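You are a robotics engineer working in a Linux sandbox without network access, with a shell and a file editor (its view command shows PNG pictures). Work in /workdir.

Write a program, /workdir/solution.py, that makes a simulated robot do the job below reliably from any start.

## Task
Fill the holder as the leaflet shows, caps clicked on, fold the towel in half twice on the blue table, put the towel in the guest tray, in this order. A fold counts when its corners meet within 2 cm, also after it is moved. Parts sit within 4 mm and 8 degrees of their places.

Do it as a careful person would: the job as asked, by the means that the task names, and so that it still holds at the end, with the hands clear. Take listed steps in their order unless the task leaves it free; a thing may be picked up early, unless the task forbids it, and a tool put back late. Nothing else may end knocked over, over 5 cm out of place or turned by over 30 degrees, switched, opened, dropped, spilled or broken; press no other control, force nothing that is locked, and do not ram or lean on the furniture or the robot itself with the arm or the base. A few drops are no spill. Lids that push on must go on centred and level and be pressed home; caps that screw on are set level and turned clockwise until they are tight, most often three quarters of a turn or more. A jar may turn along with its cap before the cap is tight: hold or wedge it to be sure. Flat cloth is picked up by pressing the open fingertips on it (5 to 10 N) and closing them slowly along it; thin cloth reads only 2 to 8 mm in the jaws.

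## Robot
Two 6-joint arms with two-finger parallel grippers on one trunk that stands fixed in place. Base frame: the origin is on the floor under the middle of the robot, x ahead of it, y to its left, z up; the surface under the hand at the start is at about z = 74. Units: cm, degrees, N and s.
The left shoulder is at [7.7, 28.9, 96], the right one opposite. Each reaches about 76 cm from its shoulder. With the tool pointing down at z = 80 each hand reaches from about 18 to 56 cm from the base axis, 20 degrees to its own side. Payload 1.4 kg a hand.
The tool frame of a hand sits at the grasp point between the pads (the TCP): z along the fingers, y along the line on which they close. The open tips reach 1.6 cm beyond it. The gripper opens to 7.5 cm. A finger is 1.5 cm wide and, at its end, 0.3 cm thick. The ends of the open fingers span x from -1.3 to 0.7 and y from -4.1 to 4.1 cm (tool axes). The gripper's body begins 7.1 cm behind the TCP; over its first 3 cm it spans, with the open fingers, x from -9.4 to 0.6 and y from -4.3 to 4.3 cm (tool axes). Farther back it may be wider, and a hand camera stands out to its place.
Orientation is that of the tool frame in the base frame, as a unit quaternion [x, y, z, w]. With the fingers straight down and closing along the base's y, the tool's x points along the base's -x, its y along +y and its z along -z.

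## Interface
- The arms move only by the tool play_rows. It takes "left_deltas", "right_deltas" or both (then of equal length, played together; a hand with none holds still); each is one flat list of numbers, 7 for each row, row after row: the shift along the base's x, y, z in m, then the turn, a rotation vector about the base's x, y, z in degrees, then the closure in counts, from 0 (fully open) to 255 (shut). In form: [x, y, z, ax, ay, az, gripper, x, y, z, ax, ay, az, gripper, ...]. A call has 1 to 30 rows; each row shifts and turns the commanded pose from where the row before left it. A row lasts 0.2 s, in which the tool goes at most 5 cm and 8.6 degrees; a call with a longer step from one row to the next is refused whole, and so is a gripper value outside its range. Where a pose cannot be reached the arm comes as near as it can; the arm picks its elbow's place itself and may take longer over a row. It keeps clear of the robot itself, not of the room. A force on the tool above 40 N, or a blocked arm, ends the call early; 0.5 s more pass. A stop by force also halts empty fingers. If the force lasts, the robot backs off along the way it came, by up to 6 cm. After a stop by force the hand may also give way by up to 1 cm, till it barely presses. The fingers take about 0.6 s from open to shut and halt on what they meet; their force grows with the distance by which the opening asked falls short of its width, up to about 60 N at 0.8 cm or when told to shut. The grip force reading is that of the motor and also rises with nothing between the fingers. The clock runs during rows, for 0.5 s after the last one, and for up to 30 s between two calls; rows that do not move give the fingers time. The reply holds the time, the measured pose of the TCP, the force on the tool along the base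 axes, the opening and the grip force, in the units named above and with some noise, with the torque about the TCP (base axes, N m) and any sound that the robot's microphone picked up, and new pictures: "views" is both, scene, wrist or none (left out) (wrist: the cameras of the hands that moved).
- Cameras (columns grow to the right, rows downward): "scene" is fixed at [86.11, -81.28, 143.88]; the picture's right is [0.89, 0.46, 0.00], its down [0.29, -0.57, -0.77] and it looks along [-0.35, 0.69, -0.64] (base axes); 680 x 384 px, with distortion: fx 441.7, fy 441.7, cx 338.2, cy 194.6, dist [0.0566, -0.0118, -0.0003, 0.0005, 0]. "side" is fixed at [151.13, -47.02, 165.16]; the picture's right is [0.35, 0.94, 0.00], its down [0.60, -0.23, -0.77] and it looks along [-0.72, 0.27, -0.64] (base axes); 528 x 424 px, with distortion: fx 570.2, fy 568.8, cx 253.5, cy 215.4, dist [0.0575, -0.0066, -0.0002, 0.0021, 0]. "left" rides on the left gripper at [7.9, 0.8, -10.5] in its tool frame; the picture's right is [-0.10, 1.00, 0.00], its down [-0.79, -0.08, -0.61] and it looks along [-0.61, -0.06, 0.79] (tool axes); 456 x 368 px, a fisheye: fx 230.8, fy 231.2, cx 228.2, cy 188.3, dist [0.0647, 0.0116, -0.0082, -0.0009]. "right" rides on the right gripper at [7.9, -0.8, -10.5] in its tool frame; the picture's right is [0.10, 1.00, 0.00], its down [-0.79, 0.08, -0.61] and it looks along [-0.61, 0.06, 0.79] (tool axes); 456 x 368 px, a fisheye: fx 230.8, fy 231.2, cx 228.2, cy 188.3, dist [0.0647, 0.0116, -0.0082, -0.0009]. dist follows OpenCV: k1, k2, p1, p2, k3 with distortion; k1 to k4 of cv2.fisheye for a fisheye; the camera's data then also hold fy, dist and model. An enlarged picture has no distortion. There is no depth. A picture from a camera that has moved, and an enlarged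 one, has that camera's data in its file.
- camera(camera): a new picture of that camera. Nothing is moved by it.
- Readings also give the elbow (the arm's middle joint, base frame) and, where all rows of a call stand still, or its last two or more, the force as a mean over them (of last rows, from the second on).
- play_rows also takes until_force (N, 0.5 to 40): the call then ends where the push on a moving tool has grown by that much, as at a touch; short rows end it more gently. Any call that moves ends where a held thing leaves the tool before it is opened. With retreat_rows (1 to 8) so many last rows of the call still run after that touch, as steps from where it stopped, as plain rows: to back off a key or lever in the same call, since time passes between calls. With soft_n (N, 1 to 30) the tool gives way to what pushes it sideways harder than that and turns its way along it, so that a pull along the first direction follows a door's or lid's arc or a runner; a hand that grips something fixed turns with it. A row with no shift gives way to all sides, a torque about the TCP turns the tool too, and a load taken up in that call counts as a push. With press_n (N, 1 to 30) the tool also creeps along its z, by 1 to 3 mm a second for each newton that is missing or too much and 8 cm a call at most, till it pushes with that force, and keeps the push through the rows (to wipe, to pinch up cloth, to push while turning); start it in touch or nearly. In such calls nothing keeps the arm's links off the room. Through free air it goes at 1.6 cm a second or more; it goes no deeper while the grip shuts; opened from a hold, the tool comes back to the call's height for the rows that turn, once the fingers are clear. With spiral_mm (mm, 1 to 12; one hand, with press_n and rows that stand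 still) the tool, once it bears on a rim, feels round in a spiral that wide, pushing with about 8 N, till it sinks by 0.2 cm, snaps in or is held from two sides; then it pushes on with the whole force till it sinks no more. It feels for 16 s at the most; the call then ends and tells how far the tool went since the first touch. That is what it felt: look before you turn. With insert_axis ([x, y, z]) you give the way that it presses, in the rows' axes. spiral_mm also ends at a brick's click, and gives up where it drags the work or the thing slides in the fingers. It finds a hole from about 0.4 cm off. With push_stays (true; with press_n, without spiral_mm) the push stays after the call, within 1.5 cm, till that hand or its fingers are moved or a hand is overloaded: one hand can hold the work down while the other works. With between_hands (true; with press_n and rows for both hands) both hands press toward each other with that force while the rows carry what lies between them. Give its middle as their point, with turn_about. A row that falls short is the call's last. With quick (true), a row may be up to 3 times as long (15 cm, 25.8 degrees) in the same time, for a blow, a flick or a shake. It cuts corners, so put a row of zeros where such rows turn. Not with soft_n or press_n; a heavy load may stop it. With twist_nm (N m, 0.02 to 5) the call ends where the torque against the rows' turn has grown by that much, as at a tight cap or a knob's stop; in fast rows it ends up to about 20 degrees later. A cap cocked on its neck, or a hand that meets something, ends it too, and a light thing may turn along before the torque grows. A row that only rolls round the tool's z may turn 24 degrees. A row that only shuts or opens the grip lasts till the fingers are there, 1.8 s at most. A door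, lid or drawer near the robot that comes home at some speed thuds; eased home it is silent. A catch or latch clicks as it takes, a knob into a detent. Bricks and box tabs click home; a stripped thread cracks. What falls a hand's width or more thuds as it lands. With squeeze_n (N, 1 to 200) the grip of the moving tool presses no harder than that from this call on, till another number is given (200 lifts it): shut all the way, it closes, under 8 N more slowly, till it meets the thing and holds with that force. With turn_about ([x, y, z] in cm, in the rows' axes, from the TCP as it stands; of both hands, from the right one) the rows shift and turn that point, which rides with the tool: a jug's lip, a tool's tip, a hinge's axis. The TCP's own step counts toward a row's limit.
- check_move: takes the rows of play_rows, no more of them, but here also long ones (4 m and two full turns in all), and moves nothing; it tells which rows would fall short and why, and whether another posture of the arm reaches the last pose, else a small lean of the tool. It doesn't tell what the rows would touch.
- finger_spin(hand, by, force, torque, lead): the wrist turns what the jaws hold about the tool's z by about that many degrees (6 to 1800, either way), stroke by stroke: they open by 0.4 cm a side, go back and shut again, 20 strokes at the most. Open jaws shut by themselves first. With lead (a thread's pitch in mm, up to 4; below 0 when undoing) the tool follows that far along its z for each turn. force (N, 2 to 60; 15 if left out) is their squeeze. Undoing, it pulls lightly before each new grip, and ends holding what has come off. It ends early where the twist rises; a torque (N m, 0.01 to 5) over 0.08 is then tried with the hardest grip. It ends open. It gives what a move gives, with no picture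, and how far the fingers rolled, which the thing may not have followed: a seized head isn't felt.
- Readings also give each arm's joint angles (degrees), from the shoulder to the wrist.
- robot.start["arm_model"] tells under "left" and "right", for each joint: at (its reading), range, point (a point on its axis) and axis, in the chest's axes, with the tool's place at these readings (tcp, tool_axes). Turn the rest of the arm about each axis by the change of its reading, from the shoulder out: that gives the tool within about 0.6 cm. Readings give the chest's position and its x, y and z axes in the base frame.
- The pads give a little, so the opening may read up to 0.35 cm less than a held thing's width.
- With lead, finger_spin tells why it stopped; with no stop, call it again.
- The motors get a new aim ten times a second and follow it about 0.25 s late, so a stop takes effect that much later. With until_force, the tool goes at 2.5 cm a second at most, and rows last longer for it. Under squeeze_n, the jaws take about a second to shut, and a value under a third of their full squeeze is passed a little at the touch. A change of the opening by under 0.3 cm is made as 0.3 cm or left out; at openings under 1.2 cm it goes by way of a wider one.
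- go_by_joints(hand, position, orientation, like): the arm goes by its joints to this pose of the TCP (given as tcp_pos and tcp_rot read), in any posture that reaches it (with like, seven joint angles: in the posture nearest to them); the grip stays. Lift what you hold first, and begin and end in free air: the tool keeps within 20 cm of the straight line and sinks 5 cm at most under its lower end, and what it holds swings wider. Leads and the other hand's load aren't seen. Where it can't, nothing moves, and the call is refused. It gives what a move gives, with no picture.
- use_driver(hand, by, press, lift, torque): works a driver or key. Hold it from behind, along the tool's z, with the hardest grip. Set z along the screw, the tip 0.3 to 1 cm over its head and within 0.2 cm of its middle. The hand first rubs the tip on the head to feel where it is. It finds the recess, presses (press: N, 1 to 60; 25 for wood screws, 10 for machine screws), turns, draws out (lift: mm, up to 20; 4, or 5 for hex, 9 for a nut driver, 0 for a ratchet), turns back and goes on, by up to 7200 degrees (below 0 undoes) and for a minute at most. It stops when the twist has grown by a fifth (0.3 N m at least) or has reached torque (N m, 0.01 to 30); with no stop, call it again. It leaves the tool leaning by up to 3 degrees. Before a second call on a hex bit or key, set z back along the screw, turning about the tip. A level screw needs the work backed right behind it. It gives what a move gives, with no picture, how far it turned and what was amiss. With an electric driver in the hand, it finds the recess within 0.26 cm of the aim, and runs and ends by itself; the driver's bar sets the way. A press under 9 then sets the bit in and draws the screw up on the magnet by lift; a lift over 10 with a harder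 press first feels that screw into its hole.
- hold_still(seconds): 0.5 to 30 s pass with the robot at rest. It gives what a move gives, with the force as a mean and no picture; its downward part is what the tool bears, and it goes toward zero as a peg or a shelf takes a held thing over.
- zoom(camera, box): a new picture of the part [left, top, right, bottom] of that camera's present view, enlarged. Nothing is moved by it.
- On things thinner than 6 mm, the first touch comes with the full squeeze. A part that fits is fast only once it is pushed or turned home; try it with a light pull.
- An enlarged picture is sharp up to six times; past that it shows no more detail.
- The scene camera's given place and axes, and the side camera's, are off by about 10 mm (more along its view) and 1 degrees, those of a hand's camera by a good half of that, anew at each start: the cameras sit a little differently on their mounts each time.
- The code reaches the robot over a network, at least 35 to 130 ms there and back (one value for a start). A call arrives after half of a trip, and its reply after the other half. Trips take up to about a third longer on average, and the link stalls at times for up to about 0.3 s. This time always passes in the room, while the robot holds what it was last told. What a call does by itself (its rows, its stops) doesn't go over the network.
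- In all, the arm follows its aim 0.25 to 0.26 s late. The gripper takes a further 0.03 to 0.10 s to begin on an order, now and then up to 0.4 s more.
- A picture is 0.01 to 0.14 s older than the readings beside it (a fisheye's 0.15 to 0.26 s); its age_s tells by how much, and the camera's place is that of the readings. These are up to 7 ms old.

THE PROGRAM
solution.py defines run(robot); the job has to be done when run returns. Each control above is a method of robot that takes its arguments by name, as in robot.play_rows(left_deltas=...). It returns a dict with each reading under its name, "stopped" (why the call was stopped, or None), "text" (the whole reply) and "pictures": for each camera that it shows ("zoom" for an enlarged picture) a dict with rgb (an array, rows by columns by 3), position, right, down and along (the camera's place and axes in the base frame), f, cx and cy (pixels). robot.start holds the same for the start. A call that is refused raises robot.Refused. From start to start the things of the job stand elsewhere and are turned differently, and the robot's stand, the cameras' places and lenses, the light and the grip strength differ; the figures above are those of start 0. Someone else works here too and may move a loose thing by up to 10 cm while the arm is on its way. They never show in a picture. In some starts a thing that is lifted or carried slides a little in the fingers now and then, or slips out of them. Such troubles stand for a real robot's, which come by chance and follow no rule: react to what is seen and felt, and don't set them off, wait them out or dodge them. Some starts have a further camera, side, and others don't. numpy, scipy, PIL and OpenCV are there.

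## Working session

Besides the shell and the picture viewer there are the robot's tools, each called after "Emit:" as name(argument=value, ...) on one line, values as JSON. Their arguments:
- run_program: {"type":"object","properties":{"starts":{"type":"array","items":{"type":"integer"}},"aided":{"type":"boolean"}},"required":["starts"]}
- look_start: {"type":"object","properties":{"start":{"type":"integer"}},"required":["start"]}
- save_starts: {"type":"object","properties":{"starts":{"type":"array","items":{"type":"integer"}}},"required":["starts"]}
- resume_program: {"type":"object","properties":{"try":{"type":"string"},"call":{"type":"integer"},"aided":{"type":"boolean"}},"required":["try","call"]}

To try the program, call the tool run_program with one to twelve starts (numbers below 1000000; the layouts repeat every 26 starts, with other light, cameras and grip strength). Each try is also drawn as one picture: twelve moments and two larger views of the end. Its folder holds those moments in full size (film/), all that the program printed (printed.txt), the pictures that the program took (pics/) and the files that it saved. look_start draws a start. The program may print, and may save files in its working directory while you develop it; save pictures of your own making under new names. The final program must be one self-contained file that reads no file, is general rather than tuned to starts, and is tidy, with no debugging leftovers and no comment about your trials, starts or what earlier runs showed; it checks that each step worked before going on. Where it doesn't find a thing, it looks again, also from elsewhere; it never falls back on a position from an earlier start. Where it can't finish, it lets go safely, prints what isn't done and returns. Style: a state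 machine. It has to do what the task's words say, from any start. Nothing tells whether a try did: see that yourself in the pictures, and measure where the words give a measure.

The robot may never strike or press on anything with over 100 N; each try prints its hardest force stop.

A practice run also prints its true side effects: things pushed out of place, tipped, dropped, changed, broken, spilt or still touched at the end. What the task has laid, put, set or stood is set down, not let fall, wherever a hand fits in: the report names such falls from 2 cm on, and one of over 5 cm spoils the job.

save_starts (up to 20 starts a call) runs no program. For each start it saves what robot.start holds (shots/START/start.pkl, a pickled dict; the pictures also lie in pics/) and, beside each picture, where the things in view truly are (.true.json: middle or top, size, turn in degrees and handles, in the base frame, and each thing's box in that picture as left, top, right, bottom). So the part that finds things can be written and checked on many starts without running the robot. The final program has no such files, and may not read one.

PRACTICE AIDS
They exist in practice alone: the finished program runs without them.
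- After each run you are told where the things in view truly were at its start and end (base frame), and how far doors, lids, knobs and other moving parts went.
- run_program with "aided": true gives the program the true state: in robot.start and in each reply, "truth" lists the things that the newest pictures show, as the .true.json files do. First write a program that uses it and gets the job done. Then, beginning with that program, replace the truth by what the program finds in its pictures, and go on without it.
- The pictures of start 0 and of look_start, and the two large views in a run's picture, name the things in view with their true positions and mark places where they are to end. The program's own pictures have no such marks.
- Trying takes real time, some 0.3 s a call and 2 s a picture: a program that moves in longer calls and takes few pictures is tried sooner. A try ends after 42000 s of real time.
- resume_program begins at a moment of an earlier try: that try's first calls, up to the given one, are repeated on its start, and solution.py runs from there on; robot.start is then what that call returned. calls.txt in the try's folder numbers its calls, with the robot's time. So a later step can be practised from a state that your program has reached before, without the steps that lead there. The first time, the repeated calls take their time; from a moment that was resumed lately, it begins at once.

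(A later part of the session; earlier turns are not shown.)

View /workdir/v/a.png

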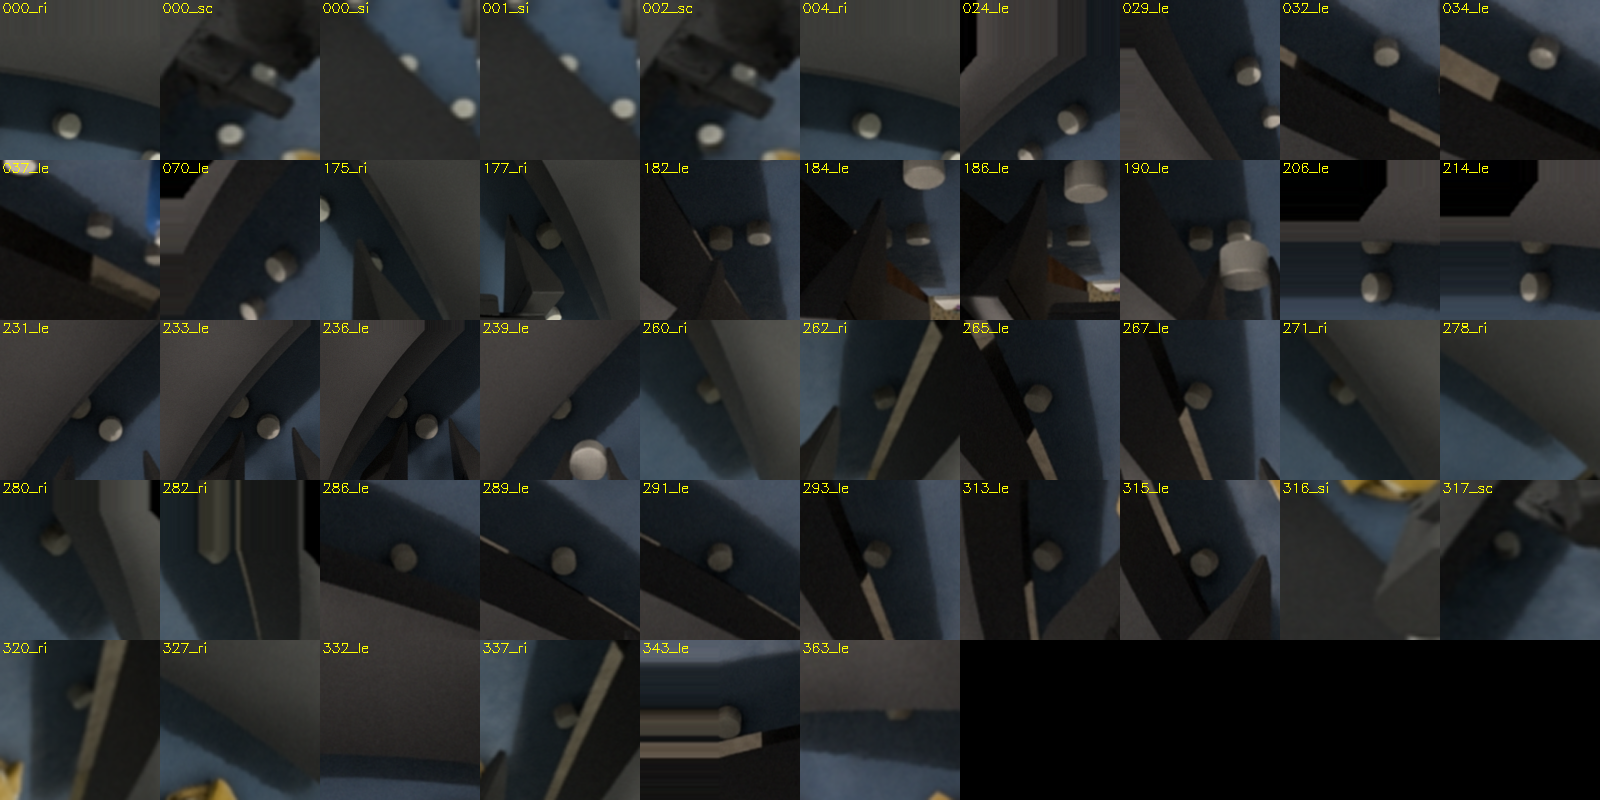

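```bash
cd /workdir; sed -n 1,290p src/b_vision.py
```

```text
# ---------------------------------------------------------------------------------------------
# Pictures
# ---------------------------------------------------------------------------------------------

GREEN, ORANGE, BLUE, PINK, PURPLE, WHITE, TABLE, YELLOW, BROWN, OTHER, DARK, UNSEEN = range(12)
BOTTLES = (GREEN, ORANGE, BLUE, PINK, PURPLE)
CAP = WHITE
NAMES = ('shampoo', 'hair oil', 'body wash', 'lotion', 'talc', 'cap')

# Each colour is a segment in the plane of log(R/G) and log(B/G), counted from the table's blue.
PALETTE = ((GREEN, (-0.20, -0.50), (-0.65, -0.68)), (GREEN, (-0.25, -0.35), (-0.55, -0.60)),
           (ORANGE, (0.66, -0.80), (0.85, -1.45)), (BLUE, (-0.33, 0.20), (-0.65, 0.33)),
           (PINK, (0.60, -0.04), (0.85, 0.05)), (PURPLE, (0.45, 0.27), (0.62, 0.46)),
           (WHITE, (0.19, -0.20), (0.27, -0.33)), (TABLE, (-0.06, 0.03), (0.04, -0.04)),
           (YELLOW, (0.39, -0.75), (0.50, -1.60)), (BROWN, (0.52, -0.36), (0.58, -0.66)),
           (OTHER, (0.30, -0.48), (0.34, -0.56)))
RING_COLOURS = ((GREEN, TABLE), (ORANGE, BROWN), (BLUE, TABLE), (PINK, PURPLE), (PURPLE, PINK, TABLE))

# Round things as (radius, height) from their foot.
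BODY = ((1.45, 0.0), (1.6, 0.2), (1.6, 5.6), (1.28, 6.2))
NECK = ((0.72, 6.2), (0.72, 7.0), (0.57, 7.2))
SHAKER = ((1.45, 0.0), (1.6, 0.2), (1.6, 6.2), (1.5, 6.6))
LID = ((1.25, 0.0), (1.25, 1.55), (1.1, 1.7))
RING = ((2.2, 0.0),)
CIRCLE = level(np.arange(0.0, 360.0, 10.0))


def colour_table():
    chroma = grid(*[(np.arange(256) - 128) / 64] * 2)
    distance = np.full((len(chroma), DARK), 9.0)
    for colour, start, end in PALETTE:
        along = np.subtract(end, start)
        share = np.clip((chroma - start) @ along / (along @ along), 0, 1)
        distance[:, colour] = np.minimum(distance[:, colour], norm(chroma - start - share[:, None] * along))
    return distance.argmin(1).astype(np.uint8).reshape(256, 256)


COLOUR_TABLE = colour_table()


class View:
    """A picture with its lens, its camera's pose and a colour label for each pixel."""

    def __init__(self, picture, blue=None):
        u, _, vt = np.linalg.svd(np.c_[picture['right'], picture['down'], picture['along']])
        self.given = shift(picture['position'])
        self.given[:3, :3] = u @ vt
        self.pose = self.given
        self.focal = np.array([picture['f'], picture.get('fy', picture['f'])], float)
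        self.centre = np.array([picture['cx'], picture['cy']], float)
        self.fisheye = picture.get('model') == 'fisheye'
        self.k = np.zeros(5) if picture.get('dist') is None else np.array(picture['dist'], float)
        self.image = cv2.GaussianBlur(picture['rgb'].astype(np.float32), (0, 0), 0.7)
        self.size = np.array(self.image.shape[1::-1])
        logs, light = np.log(self.image + 4), self.image.max(-1)
        chroma = logs[..., ::2] - logs[..., 1:2]
        self.blue = self.table_blue(chroma[::3, ::3].reshape(-1, 2), light[::3, ::3].ravel(), blue)
        index = np.clip((chroma - self.blue[:2]) * 64 + 128.5, 0, 255).astype(np.uint8)
        self.labels = COLOUR_TABLE[index[..., 0], index[..., 1]]
        dull = np.isin(self.labels, (WHITE, OTHER))
        dark = (light < self.blue[2] * np.where(dull, 0.62, 0.22)).astype(np.uint8)
        thick = cv2.morphologyEx(dark, cv2.MORPH_OPEN, np.ones((4, 4), np.uint8)) & dark
        if self.fisheye:
            # A small dark patch on its own is the shaded side of something white, not a part of the robot.
            _, patches, stats, _ = cv2.connectedComponentsWithStats(dark)
            small = (stats[:, 4] < 1000) & (np.bincount(patches.ravel(), thick.ravel()) > 0)
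            dark[small[patches] & (self.labels == WHITE) & (light > 0.2 * self.blue[2])] = 0
        self.labels[dark > 0] = OTHER
        self.labels[thick & dark > 0] = DARK

    @staticmethod
    def table_blue(chroma, light, known):
        """Chroma and brightness of the table in this picture: the reference for all colours."""
        guess = np.array([-0.21, 0.18, 105.0]) if known is None else known
        near = (norm(chroma - guess[:2]) < (0.2 if known is None else 0.06)) & (light > 40)
        if near.mean() < (0.03 if known is None else 0.08):
            return guess
        for _ in range(5):
            middle = np.median(chroma[near], 0)
            near = (norm(chroma - middle) < 0.09) & (light > 40)
        return np.r_[middle, np.median(light[near])]

    @property
    def eye(self):
        return self.pose[:3, 3]

    def scale(self, point):
        """Pixels to the cm at that point."""
        return self.focal[0] / norm(point - self.eye)

    def project(self, points):
        local = (np.asarray(points, float) - self.eye) @ self.pose[:3, :3]
        k, side = self.k, local[..., :2]
        if self.fisheye:
            radius = norm(side) + 1e-9
            angle = np.minimum(np.arctan2(radius, local[..., 2]), 1.5)
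            xy = side * (angle * np.polyval(np.r_[k[::-1], 1], angle ** 2) / radius)[..., None]
        else:
            xy = self.distort(np.clip(side / np.maximum(local[..., 2:], 1e-3), -9, 9))
        return xy * self.focal + self.centre

    def distort(self, xy):
        k, square = self.k, np.minimum((xy ** 2).sum(-1, keepdims=True), 2)
        radial = 1 + square * (k[0] + square * (k[1] + square * k[4]))
        return xy * (radial + 2 * (xy @ k[[3, 2]])[..., None]) + square * k[[3, 2]]

    def bearing(self, pixels):
        """Unit vectors in the camera's own axes."""
        seen = (np.asarray(pixels, float) - self.centre) / self.focal
        if self.fisheye:
            radius = angle = norm(seen)[..., None] + 1e-9
            for _ in range(8):
                angle = radius / np.polyval(np.r_[self.k[::-1], 1], angle ** 2)
            return np.concatenate([seen / radius * np.sin(angle), np.cos(angle)], -1)
        xy = seen
        for _ in range(6):
            xy = xy + seen - self.distort(xy)
        return unit(np.concatenate([xy, np.ones_like(xy[..., :1])], -1))

    def ray(self, pixels):
        return self.bearing(pixels) @ self.pose[:3, :3].T

    def on_plane(self, pixels, z):
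        ray = self.ray(pixels)
        return self.eye + ray * (z - self.eye[2]) / ray[..., 2:]

    @staticmethod
    def sample(image, pixels, fill=0, blend=cv2.INTER_LINEAR):
        flat = np.asarray(pixels, np.float32).reshape(-1, 2)
        rows = np.resize(flat, (len(flat) // 512 + 1, 512, 2))
        values = cv2.remap(image, rows, None, blend, borderMode=cv2.BORDER_CONSTANT, borderValue=(fill,) * 3)
        return values.reshape(-1, *image.shape[2:])[:len(flat)].reshape(np.shape(pixels)[:-1] + image.shape[2:])

    def label(self, pixels):
        return self.sample(self.labels, pixels, UNSEEN, cv2.INTER_NEAREST)

    def label_at(self, points):
        return self.label(self.project(points))

    def hull(self, points):
        return cv2.convexHull(self.project(points).astype(np.float32))[:, 0]


def solid(profile):
    return np.concatenate([CIRCLE * radius + height * UP for radius, height in profile])


def shape_of(kind):
    """Parts of a thing, each as profile, colours and the height under which it is ignored."""
    if kind == CAP:
        return [(LID, (WHITE,), -1)]
    if kind == PURPLE:
        return [(SHAKER, (PURPLE, WHITE), -1)]
    return [(BODY, (kind, WHITE) + (BROWN,) * (kind == ORANGE), -1), (NECK, (WHITE,), -1)]


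def middle_of(kind):
    return UP * (0.85 if kind == CAP else 3.3)


def width_of(kind):
    return 2.5 if kind == CAP else 3.2


def resting(kind, foot, heading=0.0, attitude=0.0):
    """The pose of a thing over this point, tipped toward the heading by the attitude (0: it stands)."""
    middle, angle = middle_of(kind), np.radians(attitude)
    height = middle[2] * abs(np.cos(angle)) + width_of(kind) / 2 * abs(np.sin(angle))
    return raised(shift(foot), height) @ turn(2, heading) @ turn(1, attitude) @ shift(-middle)


def hulls_of(view, shape, pose):
    return [view.hull(carry(pose, solid(profile))) for profile, _, _ in shape]


def inside(polygon, pixels, margin=0.0):
    """Which pixels lie in a convex polygon that has been grown by the margin."""
    sides = np.roll(polygon, -1, 0) - polygon
    outward = unit(np.c_[sides[:, 1], -sides[:, 0]])
    return ((pixels[:, None] - polygon) * outward).sum(-1).max(1) < margin


def silhouette(view, profile, pose, count):
    """Evenly spread points on a part's outline, in its own axes, and their normals in the picture."""
    points = solid(profile)
    pixels = view.project(carry(pose, points))
    start = cv2.convexHull(pixels.astype(np.float32), returnPoints=False)[:, 0]
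    end = np.roll(start, -1)
    sides = pixels[end] - pixels[start]
    way = np.r_[0, np.cumsum(norm(sides) + 1e-9)]
    steps = (np.arange(count) + 0.5) / count * way[-1]
    k = np.searchsorted(way, steps) - 1
    share = ((steps - way[k]) / (way[k + 1] - way[k]))[:, None]
    return points[start[k]] * (1 - share) + points[end[k]] * share, unit(np.c_[sides[k, 1], -sides[k, 0]])


def find_edges(view, pixels, normals, reach, colours):
    """How far along each normal the given colours end, and how clear that edge is (0 to 1)."""
    step = max(0.5, reach / 14)
    width = max(2, round(2.5 / step))
    count = int(reach / step) + width + 3
    way = np.arange(-count, count + 1) * step
    lines = pixels[:, None] + normals[:, None] * way[:, None]
    labels = view.label(lines)
    kernel = np.r_[np.ones(width), 0, -np.ones(width)] / width
    drop, plain = (ndimage.correlate1d(np.isin(labels, some).astype(float), kernel, axis=1, mode='nearest')
                   * (abs(way) <= reach) for some in (colours, colours[:1]))
    drop = np.where(drop.max(1, keepdims=True) > 0.7, drop, np.maximum(drop, plain))
    hidden = ndimage.correlate1d((labels >= DARK).astype(float), np.maximum(-kernel, 0), axis=1, mode='nearest')
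    best = (drop * (1 - 0.4 * (way / reach) ** 2)).argmax(1)
    slope = norm(np.gradient(view.sample(view.image, lines), axis=1))
    offset = way[best]
    for _ in range(3):
        weight = slope ** 2 * np.exp(-0.5 * ((way - offset[:, None]) / max(1.5, step * 1.2)) ** 2) + 1e-9
        offset = weight @ way / weight.sum(1)
    row = np.arange(len(pixels))
    return offset, np.clip((drop[row, best] - 0.4) / 0.4, 0, 1) * (hidden[row, best] < 0.6)


def trace(view, shape, pose, reach, covers):
    """A thing's visible outline: its points, their normals, the measured pixels and their weights."""
    hulls, found = hulls_of(view, shape, pose), []
    for index, (profile, colours, floor) in enumerate(shape):
        points, normals = silhouette(view, profile, pose, 24 if index else 48)
        pixels = view.project(carry(pose, points))
        keep = points[:, 2] > floor
        for hull in list(covers) + hulls[index + 1:]:
            keep &= ~inside(hull, pixels, 1.5)
        if keep.any():
            offset, weight = find_edges(view, pixels[keep], normals[keep], reach, colours)
            found.append((points[keep], normals[keep], pixels[keep] + normals[keep] * offset[:, None], weight))
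    return [np.concatenate(column) for column in zip(*found)]


def fit_outline(view, shape, pose, freedom, reach, covers=()):
    """Moves a thing within the given freedoms (steps of one sigma) till its outline fits the picture.

    Gives the pose, the share of the outline that fits, and the sum of the normals' outer products.
    """
    freedom = np.asarray(freedom, float)
    scale = view.scale(place(pose))
    amounts, nudges = np.zeros(len(freedom)), np.eye(len(freedom)) * 1e-3
    for pixels_off in (max(reach * scale, 3), max(reach * scale / 2.5, 2.5), max(0.12 * scale, 2)):
        outline = trace(view, shape, stepped(pose, amounts @ freedom), pixels_off, covers)
        if not outline or outline[3].sum() < 4:
            return pose, 0.0, np.zeros((2, 2))
        points, normals, measured, clear = outline
        misses = [((view.project(carry(stepped(pose, (amounts + nudge) @ freedom), points)) - measured)
                   * normals).sum(1) for nudge in np.vstack([0 * amounts, nudges])]
        slopes, change = (np.array(misses[1:]) - misses[0]).T / 1e-3, 0 * amounts
        for widen in (3, 2, 1, 1, 1, 1):
            miss = misses[0] + slopes @ change
            weight = clear / (1 + (miss / (widen * max(pixels_off / 3, 0.8))) ** 2) ** 2
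            normal = slopes.T @ (slopes * weight[:, None]) + np.eye(len(amounts))
            change = -np.linalg.solve(normal, amounts + slopes.T @ (weight * misses[0]))
        amounts = amounts + change
    good = clear * (abs(misses[0] + slopes @ change) < max(1.1, 0.09 * scale))
    return stepped(pose, amounts @ freedom), good.sum() / max(len(good), 24), (normals * good[:, None]).T @ normals


def spot(view, shape, pose, reach, covers=()):
    """Fits an outline by sliding it across the line of sight; a thing that lies is turned as well."""
    sight = unit(place(pose) - view.eye)
    across = unit(np.cross(sight, view.pose[:3, 1]))
    freedom = np.c_[5 * np.array([across, np.cross(sight, across)]), np.zeros((2, 3))]
    if abs(pose[2, 2]) < 0.5:
        freedom = np.r_[freedom, [[0, 0, 0, 0, 0, 15]]]
    return fit_outline(view, shape, pose, freedom, reach, covers)


def neck_shows(view, kind, end, outward):
    """1 if a white neck stands out from this end of a lying bottle, -1 if the end is plainly bare, else 0."""
    aside = unit(np.cross(outward, view.eye - end))
    labels = view.label_at(end + grid([0, -1.1, 1.1], np.linspace(-0.8, 1, 19)) @ [aside, outward]).reshape(3, -1)
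    clear = np.mean(labels[1:] == kind) > 0.25 and np.isin(labels[1:], (WHITE, YELLOW, DARK, UNSEEN)).mean() < 0.2
    if not clear or abs(outward[2]) > 0.5 or view.scale(end) < 6:
        return 0
    return int(np.isin(labels[0], (WHITE, OTHER)).mean() > 0.35) - int(np.isin(labels[0], (kind, TABLE)).mean() > 0.85)


def end_vote(view, kind, pose):
    """Looks at the end that faces the camera: 1 if it suits this pose, -1 if it is the other end, else 0.

    The foot of a cap shows its dark bore, the top of the shaker its six holes, that of a bottle its neck.
    """
    top = (view.eye - place(pose)) @ pose[:3, 2] > 0
    centre, sense = middle_of(kind) * 2 * top, 1 if top else -1
    if kind not in (CAP, PURPLE):
        return sense * neck_shows(view, kind, carry(pose, UP * NECK[0][1] * top), sense * pose[:3, 2])
    sight = view.eye - carry(pose, centre)
```

```bash
cd /workdir; sed -n 290,435p src/b_vision.py
```

```text
    sight = view.eye - carry(pose, centre)
    sharpness = sense * unit(sight) @ pose[:3, 2] * view.focal[0] / norm(sight)
    pixels = view.project(carry(pose, CIRCLE * np.array([0.4, 0.68, 0.8, 1.05])[:, None, None] + centre))
    if sharpness < (4 if kind == CAP else 6) or np.mean(view.label(pixels[3]) == kind) < 0.9:
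        return 0
    light = np.log(view.sample(view.image, pixels).sum(-1) + 9)
    if kind == CAP:
        bore = np.median(light[3]) - np.median(light[0])
        return sense * (int(abs(bore) < 0.1) - int(bore > 0.28))
    holes = abs(np.fft.rfft(light[1:3])[:, 6]).max() / 18
    return sense * (int(holes > 0.035) - int(holes < 0.02))


def best_match(view, kind, pose, reach):
    """Slides a thing's mask over the labels near its pose: the best pose and its score."""
    scale = view.scale(place(pose))
    hulls = hulls_of(view, shape_of(kind), pose)
    corners, zoom = np.concatenate(hulls), min(1, 5 / scale)
    rim = max(2, round(0.5 * scale * zoom))
    origin = corners.min(0) - (rim + 1) / zoom
    size = np.ceil((corners.max(0) - origin) * zoom + rim + 2).astype(int)
    if size.max() > 200 or size.min() < 5:
        return pose, -1.0
    masks = [cv2.fillConvexPoly(np.zeros(size[::-1], np.uint8), np.round((hull - origin) * zoom * 16).astype(np.int32),
                                1, shift=4) for hull in hulls]
    whole = np.max(masks, 0)
    inner = cv2.dilate(whole, np.ones((3, 3), np.uint8)) if rim > 2 else whole
    around = cv2.dilate(whole, cv2.getStructuringElement(cv2.MORPH_ELLIPSE, (2 * rim + 1,) * 2)) > inner
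    span = int(reach * scale * zoom) + 1
    window = np.stack(np.meshgrid(np.arange(-span, size[0] + span), np.arange(-span, size[1] + span)), -1)
    labels = view.label(window / zoom + origin)

    def cover(mask, values):
        table = np.array([values.get(colour, 0) for colour in range(UNSEEN + 1)], np.float32)
        return cv2.matchTemplate(table[labels], mask.astype(np.float32), cv2.TM_CCORR) / max(mask.sum(), 1)

    if kind == CAP:
        nearby = {WHITE: 1.2, YELLOW: 0.8, OTHER: 0.6, BROWN: 0.4, DARK: 0.3, UNSEEN: 0.3}
        score = cover(whole, {WHITE: 1}) - cover(around, {**dict.fromkeys(BOTTLES, 0.2), **nearby})
    else:
        body = masks[0] > masks[1] if len(masks) > 1 else whole
        shades = {kind: 1, WHITE: 0.8, DARK: 0.3, OTHER: 0.3, BROWN: 0.9 * (kind == ORANGE)}
        score = (np.minimum(cover(body, {kind: 2.5, BROWN: shades[BROWN]}), cover(body, shades))
                 - cover(around, {kind: 1.2, WHITE: 0.45, OTHER: 0.25, BROWN: 0.4}))
        if len(masks) > 1:
            score -= 0.25 * (1 - cover(masks[1], {WHITE: 1, OTHER: 0.7}))
    row, column = np.unravel_index(score.argmax(), score.shape)
    middle = carry(pose, middle_of(kind))
    moved = view.on_plane(view.project(middle) + np.array([column - span, row - span]) / zoom, middle[2])
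    return shift(moved - middle) @ pose, float(score[row, column])


class Sighting:
    """A thing found in a picture, refined from a rough pose with the score of its mask, and lifted toward the eye."""

    def __init__(self, view, kind, pose, score, lift):
        sight = view.eye - carry(pose, middle_of(kind))
        pose = shift(sight * lift / sight[2]) @ pose
        self.kind, self.lift, self.height = kind, lift, carry(pose, middle_of(kind))[2]
        pose, self.fit, self.spread = spot(view, shape_of(kind), pose, 0.5)
        self.pixel, self.quality = view.project(carry(pose, middle_of(kind))), self.fit * score
        self.heading, self.attitude = (azimuth(pose[:3, 2]), 90) if pose[2, 2] < 0.5 else (0, 0)

    def point(self, view):
        return view.on_plane(self.pixel, self.height)


def detect(view, kind, fallen, may_perch):
    """All things of a kind that stand on the table or, if they may have fallen, lie there or rest on something."""
    _, _, stats, centres = cv2.connectedComponentsWithStats((view.labels == kind).astype(np.uint8))
    found, reach = [], 1.2 if kind == CAP else 3
    for area, centre in zip(stats[1:, 4], centres[1:]):
        if area < 8 or view.ray(centre)[2] > -0.12:
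            continue
        point = view.on_plane(centre, TABLE_Z + middle_of(kind)[2])
        if norm(point[:2] - (25, 0)) > 85 or not 1.5 < area / view.scale(point) ** 2 < (14 if kind == CAP else 70):
            continue
        matches = [best_match(view, kind, shift(at_height(point, TABLE_Z)), reach)]
        if fallen and view.scale(point) * width_of(kind) > (16 if kind == CAP else 12):
            foot = at_height(view.on_plane(centre, TABLE_Z + width_of(kind) / 2), TABLE_Z)
            lying = [best_match(view, kind, resting(kind, foot, heading, 90), reach) for heading in range(0, 360, 15)]
            matches += sorted(lying, key=lambda match: -match[1])[:4]
        lifts = (0, 1.2, 2.4) if may_perch(kind, point) else (0,)
        sightings = [Sighting(view, kind, pose, score, lift)
                     for pose, score in matches for lift in lifts if score > (0.3 if fallen else 0.42)]
        found += [sighting for sighting in sightings if sighting.fit > 0.4]
    found.sort(key=lambda sighting: sighting.attitude / 900 - sighting.quality)
    apart = 2 if kind == CAP else 4
    return [sighting for index, sighting in enumerate(found)
            if all(norm(sighting.point(view) - better.point(view)) > apart for better in found[:index])]


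def match_plan(views, z, template, centre, reach, yaws, cell=0.5):
    """Searches for a flat pattern at height z. Gives x, y, yaw and the score of the best place.

    The template lists groups of points, each with the worth of the colours that may show there.
    """
    margin = int(max(norm(points).max() for points, _ in template) / cell) + 2
    count = 2 * int(reach / cell) + 1
    axis = (np.arange(count + 2 * margin) - margin - count // 2) * cell
    cells = grid(axis + centre[0], axis + centre[1], [z])
    labels = np.array([view.label_at(cells) for view in views])
    seen = np.maximum((labels < DARK).sum(0), 1)
    maps = []
    for _, values in template:
        table = np.array([values.get(colour, 0) for colour in range(UNSEEN + 1)], np.float32)
        maps.append((table[labels].sum(0) / seen).astype(np.float32).reshape(len(axis), -1))
    best = np.array([0, 0, 0, -np.inf])
    for yaw in yaws:
        score = np.zeros((count, count), np.float32)
        for (points, _), worth in zip(template, maps):
            steps = np.round(points @ turn(2, yaw)[:2, :2].T / cell).astype(int) + margin
            score += sum(worth[i:i + count, j:j + count] for i, j in steps) / len(points)
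        score = cv2.GaussianBlur(score, (3, 3), 0.6)
        i, j = np.unravel_index(score.argmax(), score.shape)
        if score[i, j] > best[3]:
            best = np.array([centre[0] + axis[i + margin], centre[1] + axis[j + margin], yaw, score[i, j]])
    return best[:3], best[3]


def fingertip(lights, guess, reach=34, fine=4):
    """The pixel of the very end of a finger: it is what stays dark in all pictures of its camera."""
    left, top = int(guess[0]) - reach, int(guess[1]) - reach
    patches = np.array([light[top:top + 3 * reach, left:left + 2 * reach] for light in lights])
    brightest, light = (cv2.resize(patch, None, fx=fine, fy=fine, interpolation=cv2.INTER_CUBIC)
                        for patch in (patches.max(0), patches.mean(0)))
    for darkness in (0.85, 0.7, 0.55):
        _, blobs = cv2.connectedComponents((brightest < darkness).astype(np.uint8))
        sizes = np.bincount(blobs[-1], minlength=2)[1:]
        finger = blobs == sizes.argmax() + 1
        row = finger.any(1).argmax()
        if sizes.any() and row >= 5 * fine and finger[row:row + 6 * fine].sum() <= 45 * fine ** 2:
            break
    else:
        return None
    column = int(np.flatnonzero(finger[row]).mean())
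    corner = np.array([max(0, column - 7 * fine), row - 4 * fine])
    window = np.s_[corner[1]:row + 7 * fine, corner[0]:column + 7 * fine]
    near = cv2.dilate(finger.astype(np.uint8), np.ones((4 * fine + 1,) * 2, np.uint8))[window] > 0
    light = light[window]
    rows, columns = np.nonzero(near & (light < (np.median(light[~near]) + np.median(light[finger[window]])) / 2))
    end = rows <= rows.min() + 2 * fine
    tip = rows.min() + np.searchsorted(np.cumsum(np.bincount(rows[end] - rows.min())), fine * fine)
    return (corner + [columns[end].mean() + 0.5, tip + 0.5]) / fine - 0.5 + [left, top]
```

```bash
cd /workdir; sed -n 1,420p src/d_scene.py
```

```text
# ---------------------------------------------------------------------------------------------
# The scene: what stands where
# ---------------------------------------------------------------------------------------------

HOLDER_HALF = np.array([14.3, 3.0])
HOLDER_TOP = TABLE_Z + 2.4
SEAT_Z = TABLE_Z + 0.8
HOLES = np.outer(np.arange(-2, 3) * 5.6, [1, 0, 0])
PLATE = grid([-13.8, -8.4, -2.8, 2.8, 8.4, 13.8], [-2.4, -1.2, 0, 1.2, 2.4])
HOLDER_PLAN = [((HOLES[k] + CIRCLE[::3] * 1.9)[:, :2], {**dict.fromkeys(RING_COLOURS[k], 0.05), k: 0.12})
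               for k in BOTTLES]
HOLDER_PLAN += [(PLATE, {WHITE: 0.25, OTHER: 0.25, TABLE: -0.15}),
                (np.r_[grid(np.arange(-12, 13, 3), [-5.5, 5.5]), grid([-16.5, 16.5], [-2, 0, 2])],
                 {TABLE: 0.15, YELLOW: 0.1, WHITE: -0.1})]

TRAY_HALF = np.array([10.0, 13.5])
TRAY_Z = TABLE_Z + 1.6
TRAY_FLOOR = 0.5
TRAY_RIM = np.r_[grid([-1, 1], np.linspace(-0.8, 0.8, 7)), grid(np.linspace(-0.8, 0.8, 7), [-1, 1])]
TRAY_PLAN = [(np.concatenate([TRAY_RIM * (TRAY_HALF - inward) for inward in (0.2, 0.9, 2)]),
              {BROWN: 0.5, ORANGE: 0.5, TABLE: -0.5}),
             (np.concatenate([TRAY_RIM * (TRAY_HALF + outward) for outward in (0.6, 1.3, 2, 2.8)]),
              {BROWN: -0.3, ORANGE: -0.3, TABLE: 0.4, YELLOW: 0.2})]
# The leaflet leans back from its foot, which lies along its own x.
LEAFLET_PLAN = [(grid(np.linspace(-19, 19, 14), [1, 2]), {WHITE: 0.3, OTHER: 0.2, TABLE: -0.3}),
                (grid([-19.8, 19.8], [0.6, 1.2]), {WHITE: 0.2, OTHER: 0.15, TABLE: -0.2}),
                (grid(np.linspace(-19, 19, 14), [-0.8]), {TABLE: 0.3}),
                (grid([-22.2, 22.2], [0.6, 1.2]), {TABLE: 0.2})]
# The table lies on the +y side of its near edge.
EDGE_PLAN = [(grid(np.linspace(-30, 30, 21), [0.7, 2]), {TABLE: 0.5}),
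             (grid(np.linspace(-30, 30, 21), [-0.7, -2]), {TABLE: -0.5, WHITE: 0.5, OTHER: 0.5})]


def box_gap(pose, low, high, points):
    """Signed distance of points from a box given in the axes of a pose."""
    local = carry(inverse(pose), points)
    beyond = np.maximum(np.subtract(low, local), np.subtract(local, high))
    return norm(np.maximum(beyond, 0)) + np.minimum(beyond.max(-1), 0)


def post_gap(centre, radius, top, points):
    aside, above = norm(points[..., :2] - centre[:2]) - radius, points[..., 2] - top
    return np.hypot(np.maximum(aside, 0), np.maximum(above, 0)) + np.minimum(np.maximum(aside, above), 0)


def leaflet_gap(pose, points, half_width=21.0):
    before_face = carry(inverse(pose), points) @ [0, -0.9, 0.43]
    return np.maximum(box_gap(pose, (-half_width, 0, -5), (half_width, 19.5, 26.5), points), before_face)


def body_gap(points):
    """Distance of points from the robot's beam, its mast and the feet of its arms."""
    gap = box_gap(np.eye(4), (-9, -43.3, 78), (16.3, 43.3, 86.2), points)
    for centre, radius, top in (((0, 0), 4.5, 200), ((6.5, 30), 5.4, 103), ((6.5, -30), 5.4, 103)):
        gap = np.minimum(gap, post_gap(np.array(centre), radius, top, points))
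    return gap


class Thing:
    """A bottle or a cap that rests on the table or, once seated, stands in the holder."""

    def __init__(self, kind, mark, support, attitude):
        self.kind, self.mark, self.support, self.attitude = kind, mark, support, attitude
        self.seated = self.capped = self.perched = False
        self.failures = self.checks = self.votes = 0

    @property
    def oriented(self):
        """Whether it is clear which end is which: a fallen cap or shaker must have shown one."""
        return self.votes > 0 or self.attitude != 90 or self.kind not in (CAP, PURPLE)

    @property
    def plain(self):
        """Whether its pose is sure enough for it to be taken straight to its place."""
        return self.oriented and not self.perched

    @property
    def urgency(self):
        """What has fallen onto something goes first, and the far end of the holder is filled before the near one."""
        return 80 * self.perched + 6 * self.kind - 5 * self.failures

    @property
    def z(self):
        return SEAT_Z if self.seated else TABLE_Z

    @property
    def local(self):
        """Its pose in the axes of its landmark."""
        return resting(self.kind, UP * self.z, 0, self.attitude)

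    @property
    def offset(self):
        """The point of its landmark by which it is followed."""
        return carry(self.local, 6.2 * UP if self.seated else middle_of(self.kind))

    @property
    def size(self):
        """Radius and height of a post that encloses it."""
        if self.attitude == 90:
            return (1.5, 2.5) if self.kind == CAP else (3.8, 3.2)
        return (1.25, 1.7) if self.kind == CAP else (1.6, 8.0 if self.capped else 7.2)

    @property
    def shape(self):
        if not self.seated:
            return shape_of(self.kind)
        body = (((1.6, 3.8),) + (SHAKER if self.kind == PURPLE else BODY)[2:], (self.kind,), 4.0)
        top = (tuple((r, z + 6.2) for r, z in LID) if self.capped else NECK, (WHITE,), -1)
        return [body] if self.kind == PURPLE else [body, top]


class Scene:
    """Keeps track of the holder, the bottles and the caps in every picture that is taken."""

    def __init__(self):
        self.calibration = Calibration()
        self.things = []
        self.holder_mark = None
        self.holder_support = 0.0
        self.blues = {}
        self.table = self.leaflet = self.tray = None
        self.heap = np.zeros((0, 3))
        self.cells = grid(np.arange(0, 85, 2.5), np.arange(-55, 85, 2.5), [TABLE_Z])
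        self.searched = np.zeros(len(self.cells), bool)
        self.sought, self.last_known = BOTTLES + (CAP,), {}

    @property
    def holder(self):
        return self.calibration.landmark(self.holder_mark)

    def hole(self, kind):
        return at_height(carry(self.holder, HOLES[kind]), SEAT_Z)

    def foot(self, thing):
        x, y, _, lift = self.calibration.values[thing.mark]
        return np.array([x, y, thing.z + lift])

    def heading(self, thing):
        return self.calibration.plan(thing.mark)[2]

    def pose(self, thing):
        return self.calibration.landmark(thing.mark, 0) @ thing.local

    def known(self, thing):
        """Whether a thing has been seen well enough to be gripped."""
        height_known = self.calibration.covariance[thing.mark[3], thing.mark[3]] < 0.3 ** 2
        return thing.support > 1.2 and height_known and (thing.oriented or thing.checks >= 4)

    def loose(self, kind):
        """The things of a kind that rest on the table and have been seen well, best first."""
        things = [thing for thing in self.things if thing.kind == kind and not thing.seated and self.known(thing)]
        return sorted(things, key=lambda thing: -thing.support)[:4 if kind == CAP else 1]

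    def seated(self, kind):
        return next((thing for thing in self.things if thing.kind == kind and thing.seated), None)

    def add(self, kind, foot, support, sigma=30.0, heading=0.0, attitude=0, lift=None):
        if attitude == -90:
            heading, attitude = heading + 180, 90
        thing = Thing(kind, self.calibration.add_landmark(*foot[:2], heading, sigma, 10, lift), support, attitude)
        thing.perched = lift is not None
        self.things.append(thing)
        return thing

    def renew(self, thing, foot, sigma, turned=0.0):
        thing.mark = self.calibration.add_landmark(*foot[:2], self.heading(thing) + turned, sigma, 10, thing.mark[3])

    def reverse(self, thing):
        """The thing's ends have been mistaken for each other."""
        if thing.attitude == 90:
            self.renew(thing, self.foot(thing), 0.3, 180)
        else:
            thing.attitude = 180 - thing.attitude
        thing.votes = 1

    def renew_holder(self, plan=None, sigma=0.25):
        """From now on the holder, with all that is in it, may stand a little (or quite) elsewhere."""
        old = self.holder
        plan = self.calibration.plan(self.holder_mark) if plan is None else plan
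        self.holder_mark = self.calibration.add_landmark(*plan, sigma, 4 * sigma)
        for thing in self.things:
            if thing.seated:
                self.renew(thing, carry(self.holder @ inverse(old), self.foot(thing)), sigma)

    def fixture_gap(self, points, hollow=False):
        """Distance from the holder, the leaflet and the tray; of a hollow tray only the rim counts."""
        if self.holder_mark is None:
            return np.full(np.shape(points)[:-1], 99.0)
        gap = box_gap(self.holder, np.r_[-HOLDER_HALF, -5], np.r_[HOLDER_HALF, 2.4], points)
        if self.tray is not None:
            tray = box_gap(self.tray, np.r_[-TRAY_HALF, -5], np.r_[TRAY_HALF, 2.8], points)
            gap = np.minimum(gap, np.hypot(tray.clip(0), self.within_tray(points).clip(0)) if hollow else tray)
        if self.leaflet is not None:
            gap = np.minimum(gap, leaflet_gap(self.leaflet, points))
        return gap

    def within_tray(self, points):
        """How far points lie in from the tray's rim."""
        return (TRAY_HALF - 0.6 - abs(carry(inverse(self.tray), points)[..., :2])).min(-1)

    def things_gap(self, points, skip=()):
        """Distance from the bottles and the caps. Of all that is taken for the same bottle, the surest counts."""
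        gap = np.full(np.shape(points)[:-1], 99.0)
        for thing in self.things:
            rivals = [other.support for other in self.things if other.kind == thing.kind != CAP]
            if thing not in skip and (thing.seated or thing.support >= max([0.45] + rivals)):
                foot, (radius, height) = self.foot(thing), thing.size
                gap = np.minimum(gap, post_gap(foot, radius, foot[2] + height, points))
        return gap

    def gap(self, points, skip=(), hollow=False, margin=0.0):
        """Distance from everything on the table but the towel; an unseen leaflet is taken to be wide and near."""
        gap = np.minimum(self.fixture_gap(points, hollow), self.things_gap(points, skip) - margin)
        if self.leaflet is None and self.holder_mark is not None:
            gap = np.minimum(gap, leaflet_gap(self.holder @ shift([0, 4, 0]), points, 36.0))
        return gap

    def heap_gap(self, points):
        """Distance of points from the crumpled towel."""
        if not len(self.heap):
            return np.full(np.shape(points)[:-1], 99.0)
        return np.minimum(cKDTree(self.heap).query(points, distance_upper_bound=8)[0], 8) - 0.8

    def may_perch(self, kind, point):
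        """Whether a bottle that has fallen here may rest on the holder, the tray or the towel."""
        low = at_height(point, TABLE_Z + 1)
        return kind != CAP and kind in self.last_known and min(self.fixture_gap(low), self.heap_gap(low)) < 2.5

    def inset(self, points):
        """How far points lie in from the table's near edge."""
        return carry(inverse(self.table), points)[..., 1]

    def find_fixtures(self, views):
        """Finds the table's near edge, the leaflet, the tray and the crumpled towel in these pictures."""
        for view in views:
            self.calibration.aim(view)
        holder, yaw = self.holder, self.calibration.plan(self.holder_mark)[2]
        plan, score = match_plan(views, TABLE_Z, EDGE_PLAN, carry(holder, [0, -32, 0]), 10, yaw + np.arange(-30, 31, 1.5))
        if score > 0.6:
            self.table = flat_pose(*plan)
        plan, score = match_plan(views, TABLE_Z, LEAFLET_PLAN, carry(holder, [0, 12, 0]), 20, yaw + np.arange(-20, 21, 2))
        if score > 0.55:
            self.leaflet = flat_pose(*plan)
        self.find_tray(views, carry(holder, [25, -10, 0]), 30)
        self.find_heap(views)

    def find_heap(self, views):
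        cells = carry(self.holder, grid(np.arange(-55, 40, 1.5), np.arange(-36, 12, 1.5), np.arange(0.5, 9, 1.5)))
        labels = np.array([view.label_at(cells) for view in views])
        seen, yellow = (labels < DARK).sum(0), (labels == YELLOW).sum(0)
        self.heap = cells[(yellow >= np.maximum(2, 0.6 * seen)) & ((labels == TABLE).sum(0) <= 0.08 * seen)]

    def find_tray(self, views, around, reach):
        plan, _ = match_plan(views, TRAY_Z, TRAY_PLAN, around, reach, np.arange(-90, 90, 5), 0.8)
        plan, score = match_plan(views, TRAY_Z, TRAY_PLAN, plan, 2, plan[2] + np.arange(-5, 6), 0.3)
        if score > 0.3:
            self.tray = flat_pose(*plan)
        return score > 0.3

    def tray_moved(self, views):
        """Where bare table shows in the tray's place, the tray is looked for anew."""
        rim = carry(self.tray, np.c_[TRAY_RIM * (TRAY_HALF - 1.8), np.full(len(TRAY_RIM), TRAY_Z - TABLE_Z)])
        moved = max(np.sum(view.label_at(rim) == TABLE) for view in views) > 3
        return moved and self.find_tray(views, place(self.tray), 14)

    def view(self, camera, picture, angles=None):
        view = View(picture, self.blues.get(camera))
        self.blues.setdefault(camera, view.blue)
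        self.calibration.add_shot(camera, view, angles)
        return view

    def observe(self, view, covers=()):
        """Takes in a picture. The covers are outlines of what the hands hold."""
        sightings = [sighting for kind in self.sought
                     for sighting in detect(view, kind, kind in self.last_known, self.may_perch)
                     if not any(inside(hull, sighting.pixel[None], 2)[0] for hull in covers)]
        self.lock_on(view, sightings)
        seen = self.track(view, covers)
        if self.holder_mark is None or self.holder_gone(view):
            self.search_holder(view)
        for thing in seen:
            if thing.votes < 0 and not thing.seated:
                self.reverse(thing)
        self.forget_missing(view, seen)
        self.forget_mistaken(view, sightings)
        self.add_new(view, sightings)
        if view.camera in HANDS:
            near = norm(self.cells - view.eye) < 42
            self.searched |= near & (view.label_at(self.cells) == TABLE) & (view.label_at(self.cells + UP) == TABLE)
        return seen

    def lose(self, thing, point):
        """A thing is no longer where it was."""
        if thing in self.things:
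            self.things.remove(thing)
        self.search_anew(thing.kind, point)

    def take(self, thing):
        """A thing is in a hand. There is only one of each bottle, so all that was taken for it is gone too."""
        self.things.remove(thing)
        if thing.kind != CAP:
            self.things = [other for other in self.things if other.kind != thing.kind]
            self.last_known.pop(thing.kind, None)

    def search_anew(self, kind, point):
        self.last_known[kind] = at_height(point, TABLE_Z)
        self.searched &= norm(self.cells - self.last_known[kind]) > 22

    def doubtful(self, kind):
        """The best sighting of a missing thing, if it is worth another look."""
        return max((thing for thing in self.things if thing.kind == kind and not thing.seated and not self.known(thing)
                    and thing.checks < 1.5 + 2 * thing.support), key=lambda thing: thing.support, default=None)

    def place_to_search(self, kind):
        """The nearest part of the table that has not yet been seen bare."""
        usual = carry(self.holder, [-18, -16, 0])
        cells = self.cells + UP
        free = ~self.searched & (self.inset(cells) > 1) & (self.gap(cells) > 1) & (self.heap_gap(cells) > 0.5)
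        free &= (carry(inverse(self.holder), cells)[:, 1] < 25) & (body_gap(cells + 7 * UP) > -4)
        if not free.any():
            return None
        crowd = np.array([len(near) for near in cKDTree(cells[free]).query_ball_point(cells[free], 6)])
        best = cells[free][np.argmin(norm(cells[free] - self.last_known.get(kind, usual)) - 0.5 * crowd)]
        self.searched |= norm(cells - best) < 4
        return best

    def sigma(self, view, mark, offset):
        return np.sqrt(np.trace(self.calibration.doubt(view, mark, offset)))

    def unmistakable(self, view, thing):
        """Caps are all alike: they can be told apart only where the camera's pose is well known."""
        return thing.kind != CAP or self.sigma(view, thing.mark, thing.offset) < 1.0

    def candidates(self, view, sighting):
        """The known things that a sighting could be."""
        ray, matches = view.ray(sighting.pixel), []
        for thing in self.things:
            if thing.kind == sighting.kind and thing.attitude % 180 == sighting.attitude:
                line = carry(self.pose(thing), middle_of(thing.kind)) - view.eye
                miss = line - ray * norm(line)
                doubt = self.calibration.doubt(view, thing.mark, thing.offset) + 0.3 ** 2 * np.eye(3)
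                if miss @ np.linalg.solve(doubt, miss) < 14:
                    matches.append(thing)
        return matches

    def lock_on(self, view, sightings):
        """While the camera's pose is in doubt, bottles, holder and caps settle it roughly in turn."""
        calibration, count = self.calibration, len(self.calibration.bearings)
        for kinds in (BOTTLES, (), (CAP,)):
            before = len(calibration.bearings)
            for sighting in sightings:
                matches = self.candidates(view, sighting) if sighting.kind in kinds else []
                for thing in matches if len(matches) == 1 else []:
                    if not thing.seated and self.sigma(view, thing.mark, thing.offset) > 0.25 and self.unmistakable(view, thing):
                        spread = 3 * sighting.quality * np.eye(2)
                        calibration.add_bearing(view, thing.mark, thing.offset, sighting.point(view), spread)
            if not kinds and self.holder_mark is not None:
                self.lock_on_holder(view)
            if len(calibration.bearings) > before:
                calibration.solve(4)
                calibration.aim(view)
        del calibration.bearings[count:]

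    def lock_on_holder(self, view):
        sigma = self.sigma(view, self.holder_mark, UP * HOLDER_TOP)
        if sigma > 0.25:
            x, y, yaw = self.calibration.plan(self.holder_mark)
            reach, swing = min(2 + 4 * sigma, 14), min(8 + 2 * round(sigma), 18)
            plan, score = match_plan([view], HOLDER_TOP, HOLDER_PLAN, (x, y), reach, yaw + np.arange(-swing, swing + 1, 2), 0.35)
            if score > 0.55:
                for hole in HOLES[::4]:
                    self.calibration.add_bearing(view, self.holder_mark, hole + UP * HOLDER_TOP,
                                                 carry(flat_pose(*plan, HOLDER_TOP), hole), np.eye(2))

    def fit_things(self, view, covers):
        hulls = {thing: hulls_of(view, thing.shape, self.pose(thing))
                 for thing in self.things if thing.support > 1.2}
        fits = []
        for thing in self.things:
            foot = self.foot(thing)
            in_view = view.label_at(at_height(foot, thing.offset[2])) != UNSEEN and norm(foot - view.eye) > 5
            if not in_view or not self.unmistakable(view, thing):
                continue
            nearer = [hull for other in hulls if norm(self.foot(other) - view.eye) < norm(foot - view.eye)
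                      for hull in hulls[other]]
            pose, quality, spread = spot(view, thing.shape, self.pose(thing), 0.6, nearer + list(covers))
            firmness = np.linalg.eigvalsh(spread)[0]
            if firmness > 2.5 and quality > (0.3 if thing.seated else 0.36 if firmness > 5.5 else 0.6):
                thing.votes = min(thing.votes + end_vote(view, thing.kind, pose), 2)
                for along in (-2, 2) if thing.attitude == 90 else (0,):
                    offset = thing.offset + (along, 0, 0)
                    fits.append((thing, offset, carry(pose @ inverse(thing.local), offset), spread))
        if self.holder_mark is not None:
            covers = list(covers) + [hull for parts in hulls.values() for hull in parts]
            for kind in BOTTLES:
                centre = at_height(self.hole(kind), HOLDER_TOP)
                if view.scale(centre) * unit(view.eye - centre)[2] > 2.2:
                    pose, quality, spread = spot(view, [(RING, RING_COLOURS[kind], -1)], shift(centre), 0.6, covers)
                    if quality > 0.65 and np.linalg.eigvalsh(spread)[0] > 3:
                        fits.append((None, HOLES[kind] + UP * HOLDER_TOP, place(pose), spread))
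        return fits

    def track(self, view, covers):
        """Fits each known outline where it is expected. What has shifted gets a new landmark."""
        calibration, count = self.calibration, len(self.calibration.bearings)
        fits = [(thing, offset, view.project(point), spread)
                for thing, offset, point, spread in self.fit_things(view, covers)]
        for second_go in (False, True):
            del calibration.bearings[count:]
            for thing, offset, pixel, spread in fits:
                mark = thing.mark if thing else self.holder_mark
                point = view.eye + view.ray(pixel) * norm(carry(calibration.landmark(mark, 0), offset) - view.eye)
                calibration.add_bearing(view, mark, offset, point, spread)
            calibration.solve()
            calibration.aim(view)
            if second_go or not self.renew_shifted(view, fits):
                break
        seen = list(dict.fromkeys(fit[0] for fit in fits if fit[0]))
        for thing in seen:
            thing.support += 0.8
```

```bash
cd /workdir; cat q56.py | head -40; ls runs/*_start{178,204,256,282,412}/snap -d 2>/dev/null
```

```text
from rp import *
seen={}
for d in sorted(glob.glob('runs/*_start*'),reverse=True):
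    lay_=int(d.split('start')[1])%26
    if lay_ in seen or lay_%2!=int(sys.argv[1]) or not os.path.exists(d+'/log.txt'): continue
    P=[int(l.split()[3]) for l in open(d+'/log.txt') if l.startswith('== pick')]
    try: j=snap(d[5:],P[0])
    except Exception: continue
    sc=j.scene
    if any(t.seated for t in sc.things): continue
    j.shifts=0; seq=[]
    for k in range(20):
        s=j.choose()
        if s!='pick': seq.append(s); break
        w=j.way; t=w.thing; seq.append('%d%s%g%s'%(t.kind,w.arm.hand[0],w.slant,'' if w.final else '*')+('(%.0f)'%w.cost)*int(w.cost>9)); bottle=j.target(t.kind)[1]; sc.things.remove(t)
        if not w.final: sc.add(t.kind,w.target,3,0.1)
        elif t.kind==CAP: bottle.capped=True
        else: sc.add(t.kind,sc.hole(t.kind),2,0.15).seated=True
    seen[lay_]=1; print(lay_,d[5:8],' '.join(seq),flush=True)
runs/064_start178/snap
runs/079_start204/snap
runs/093_start256/snap
runs/114_start282/snap
runs/142_start412/snap
```

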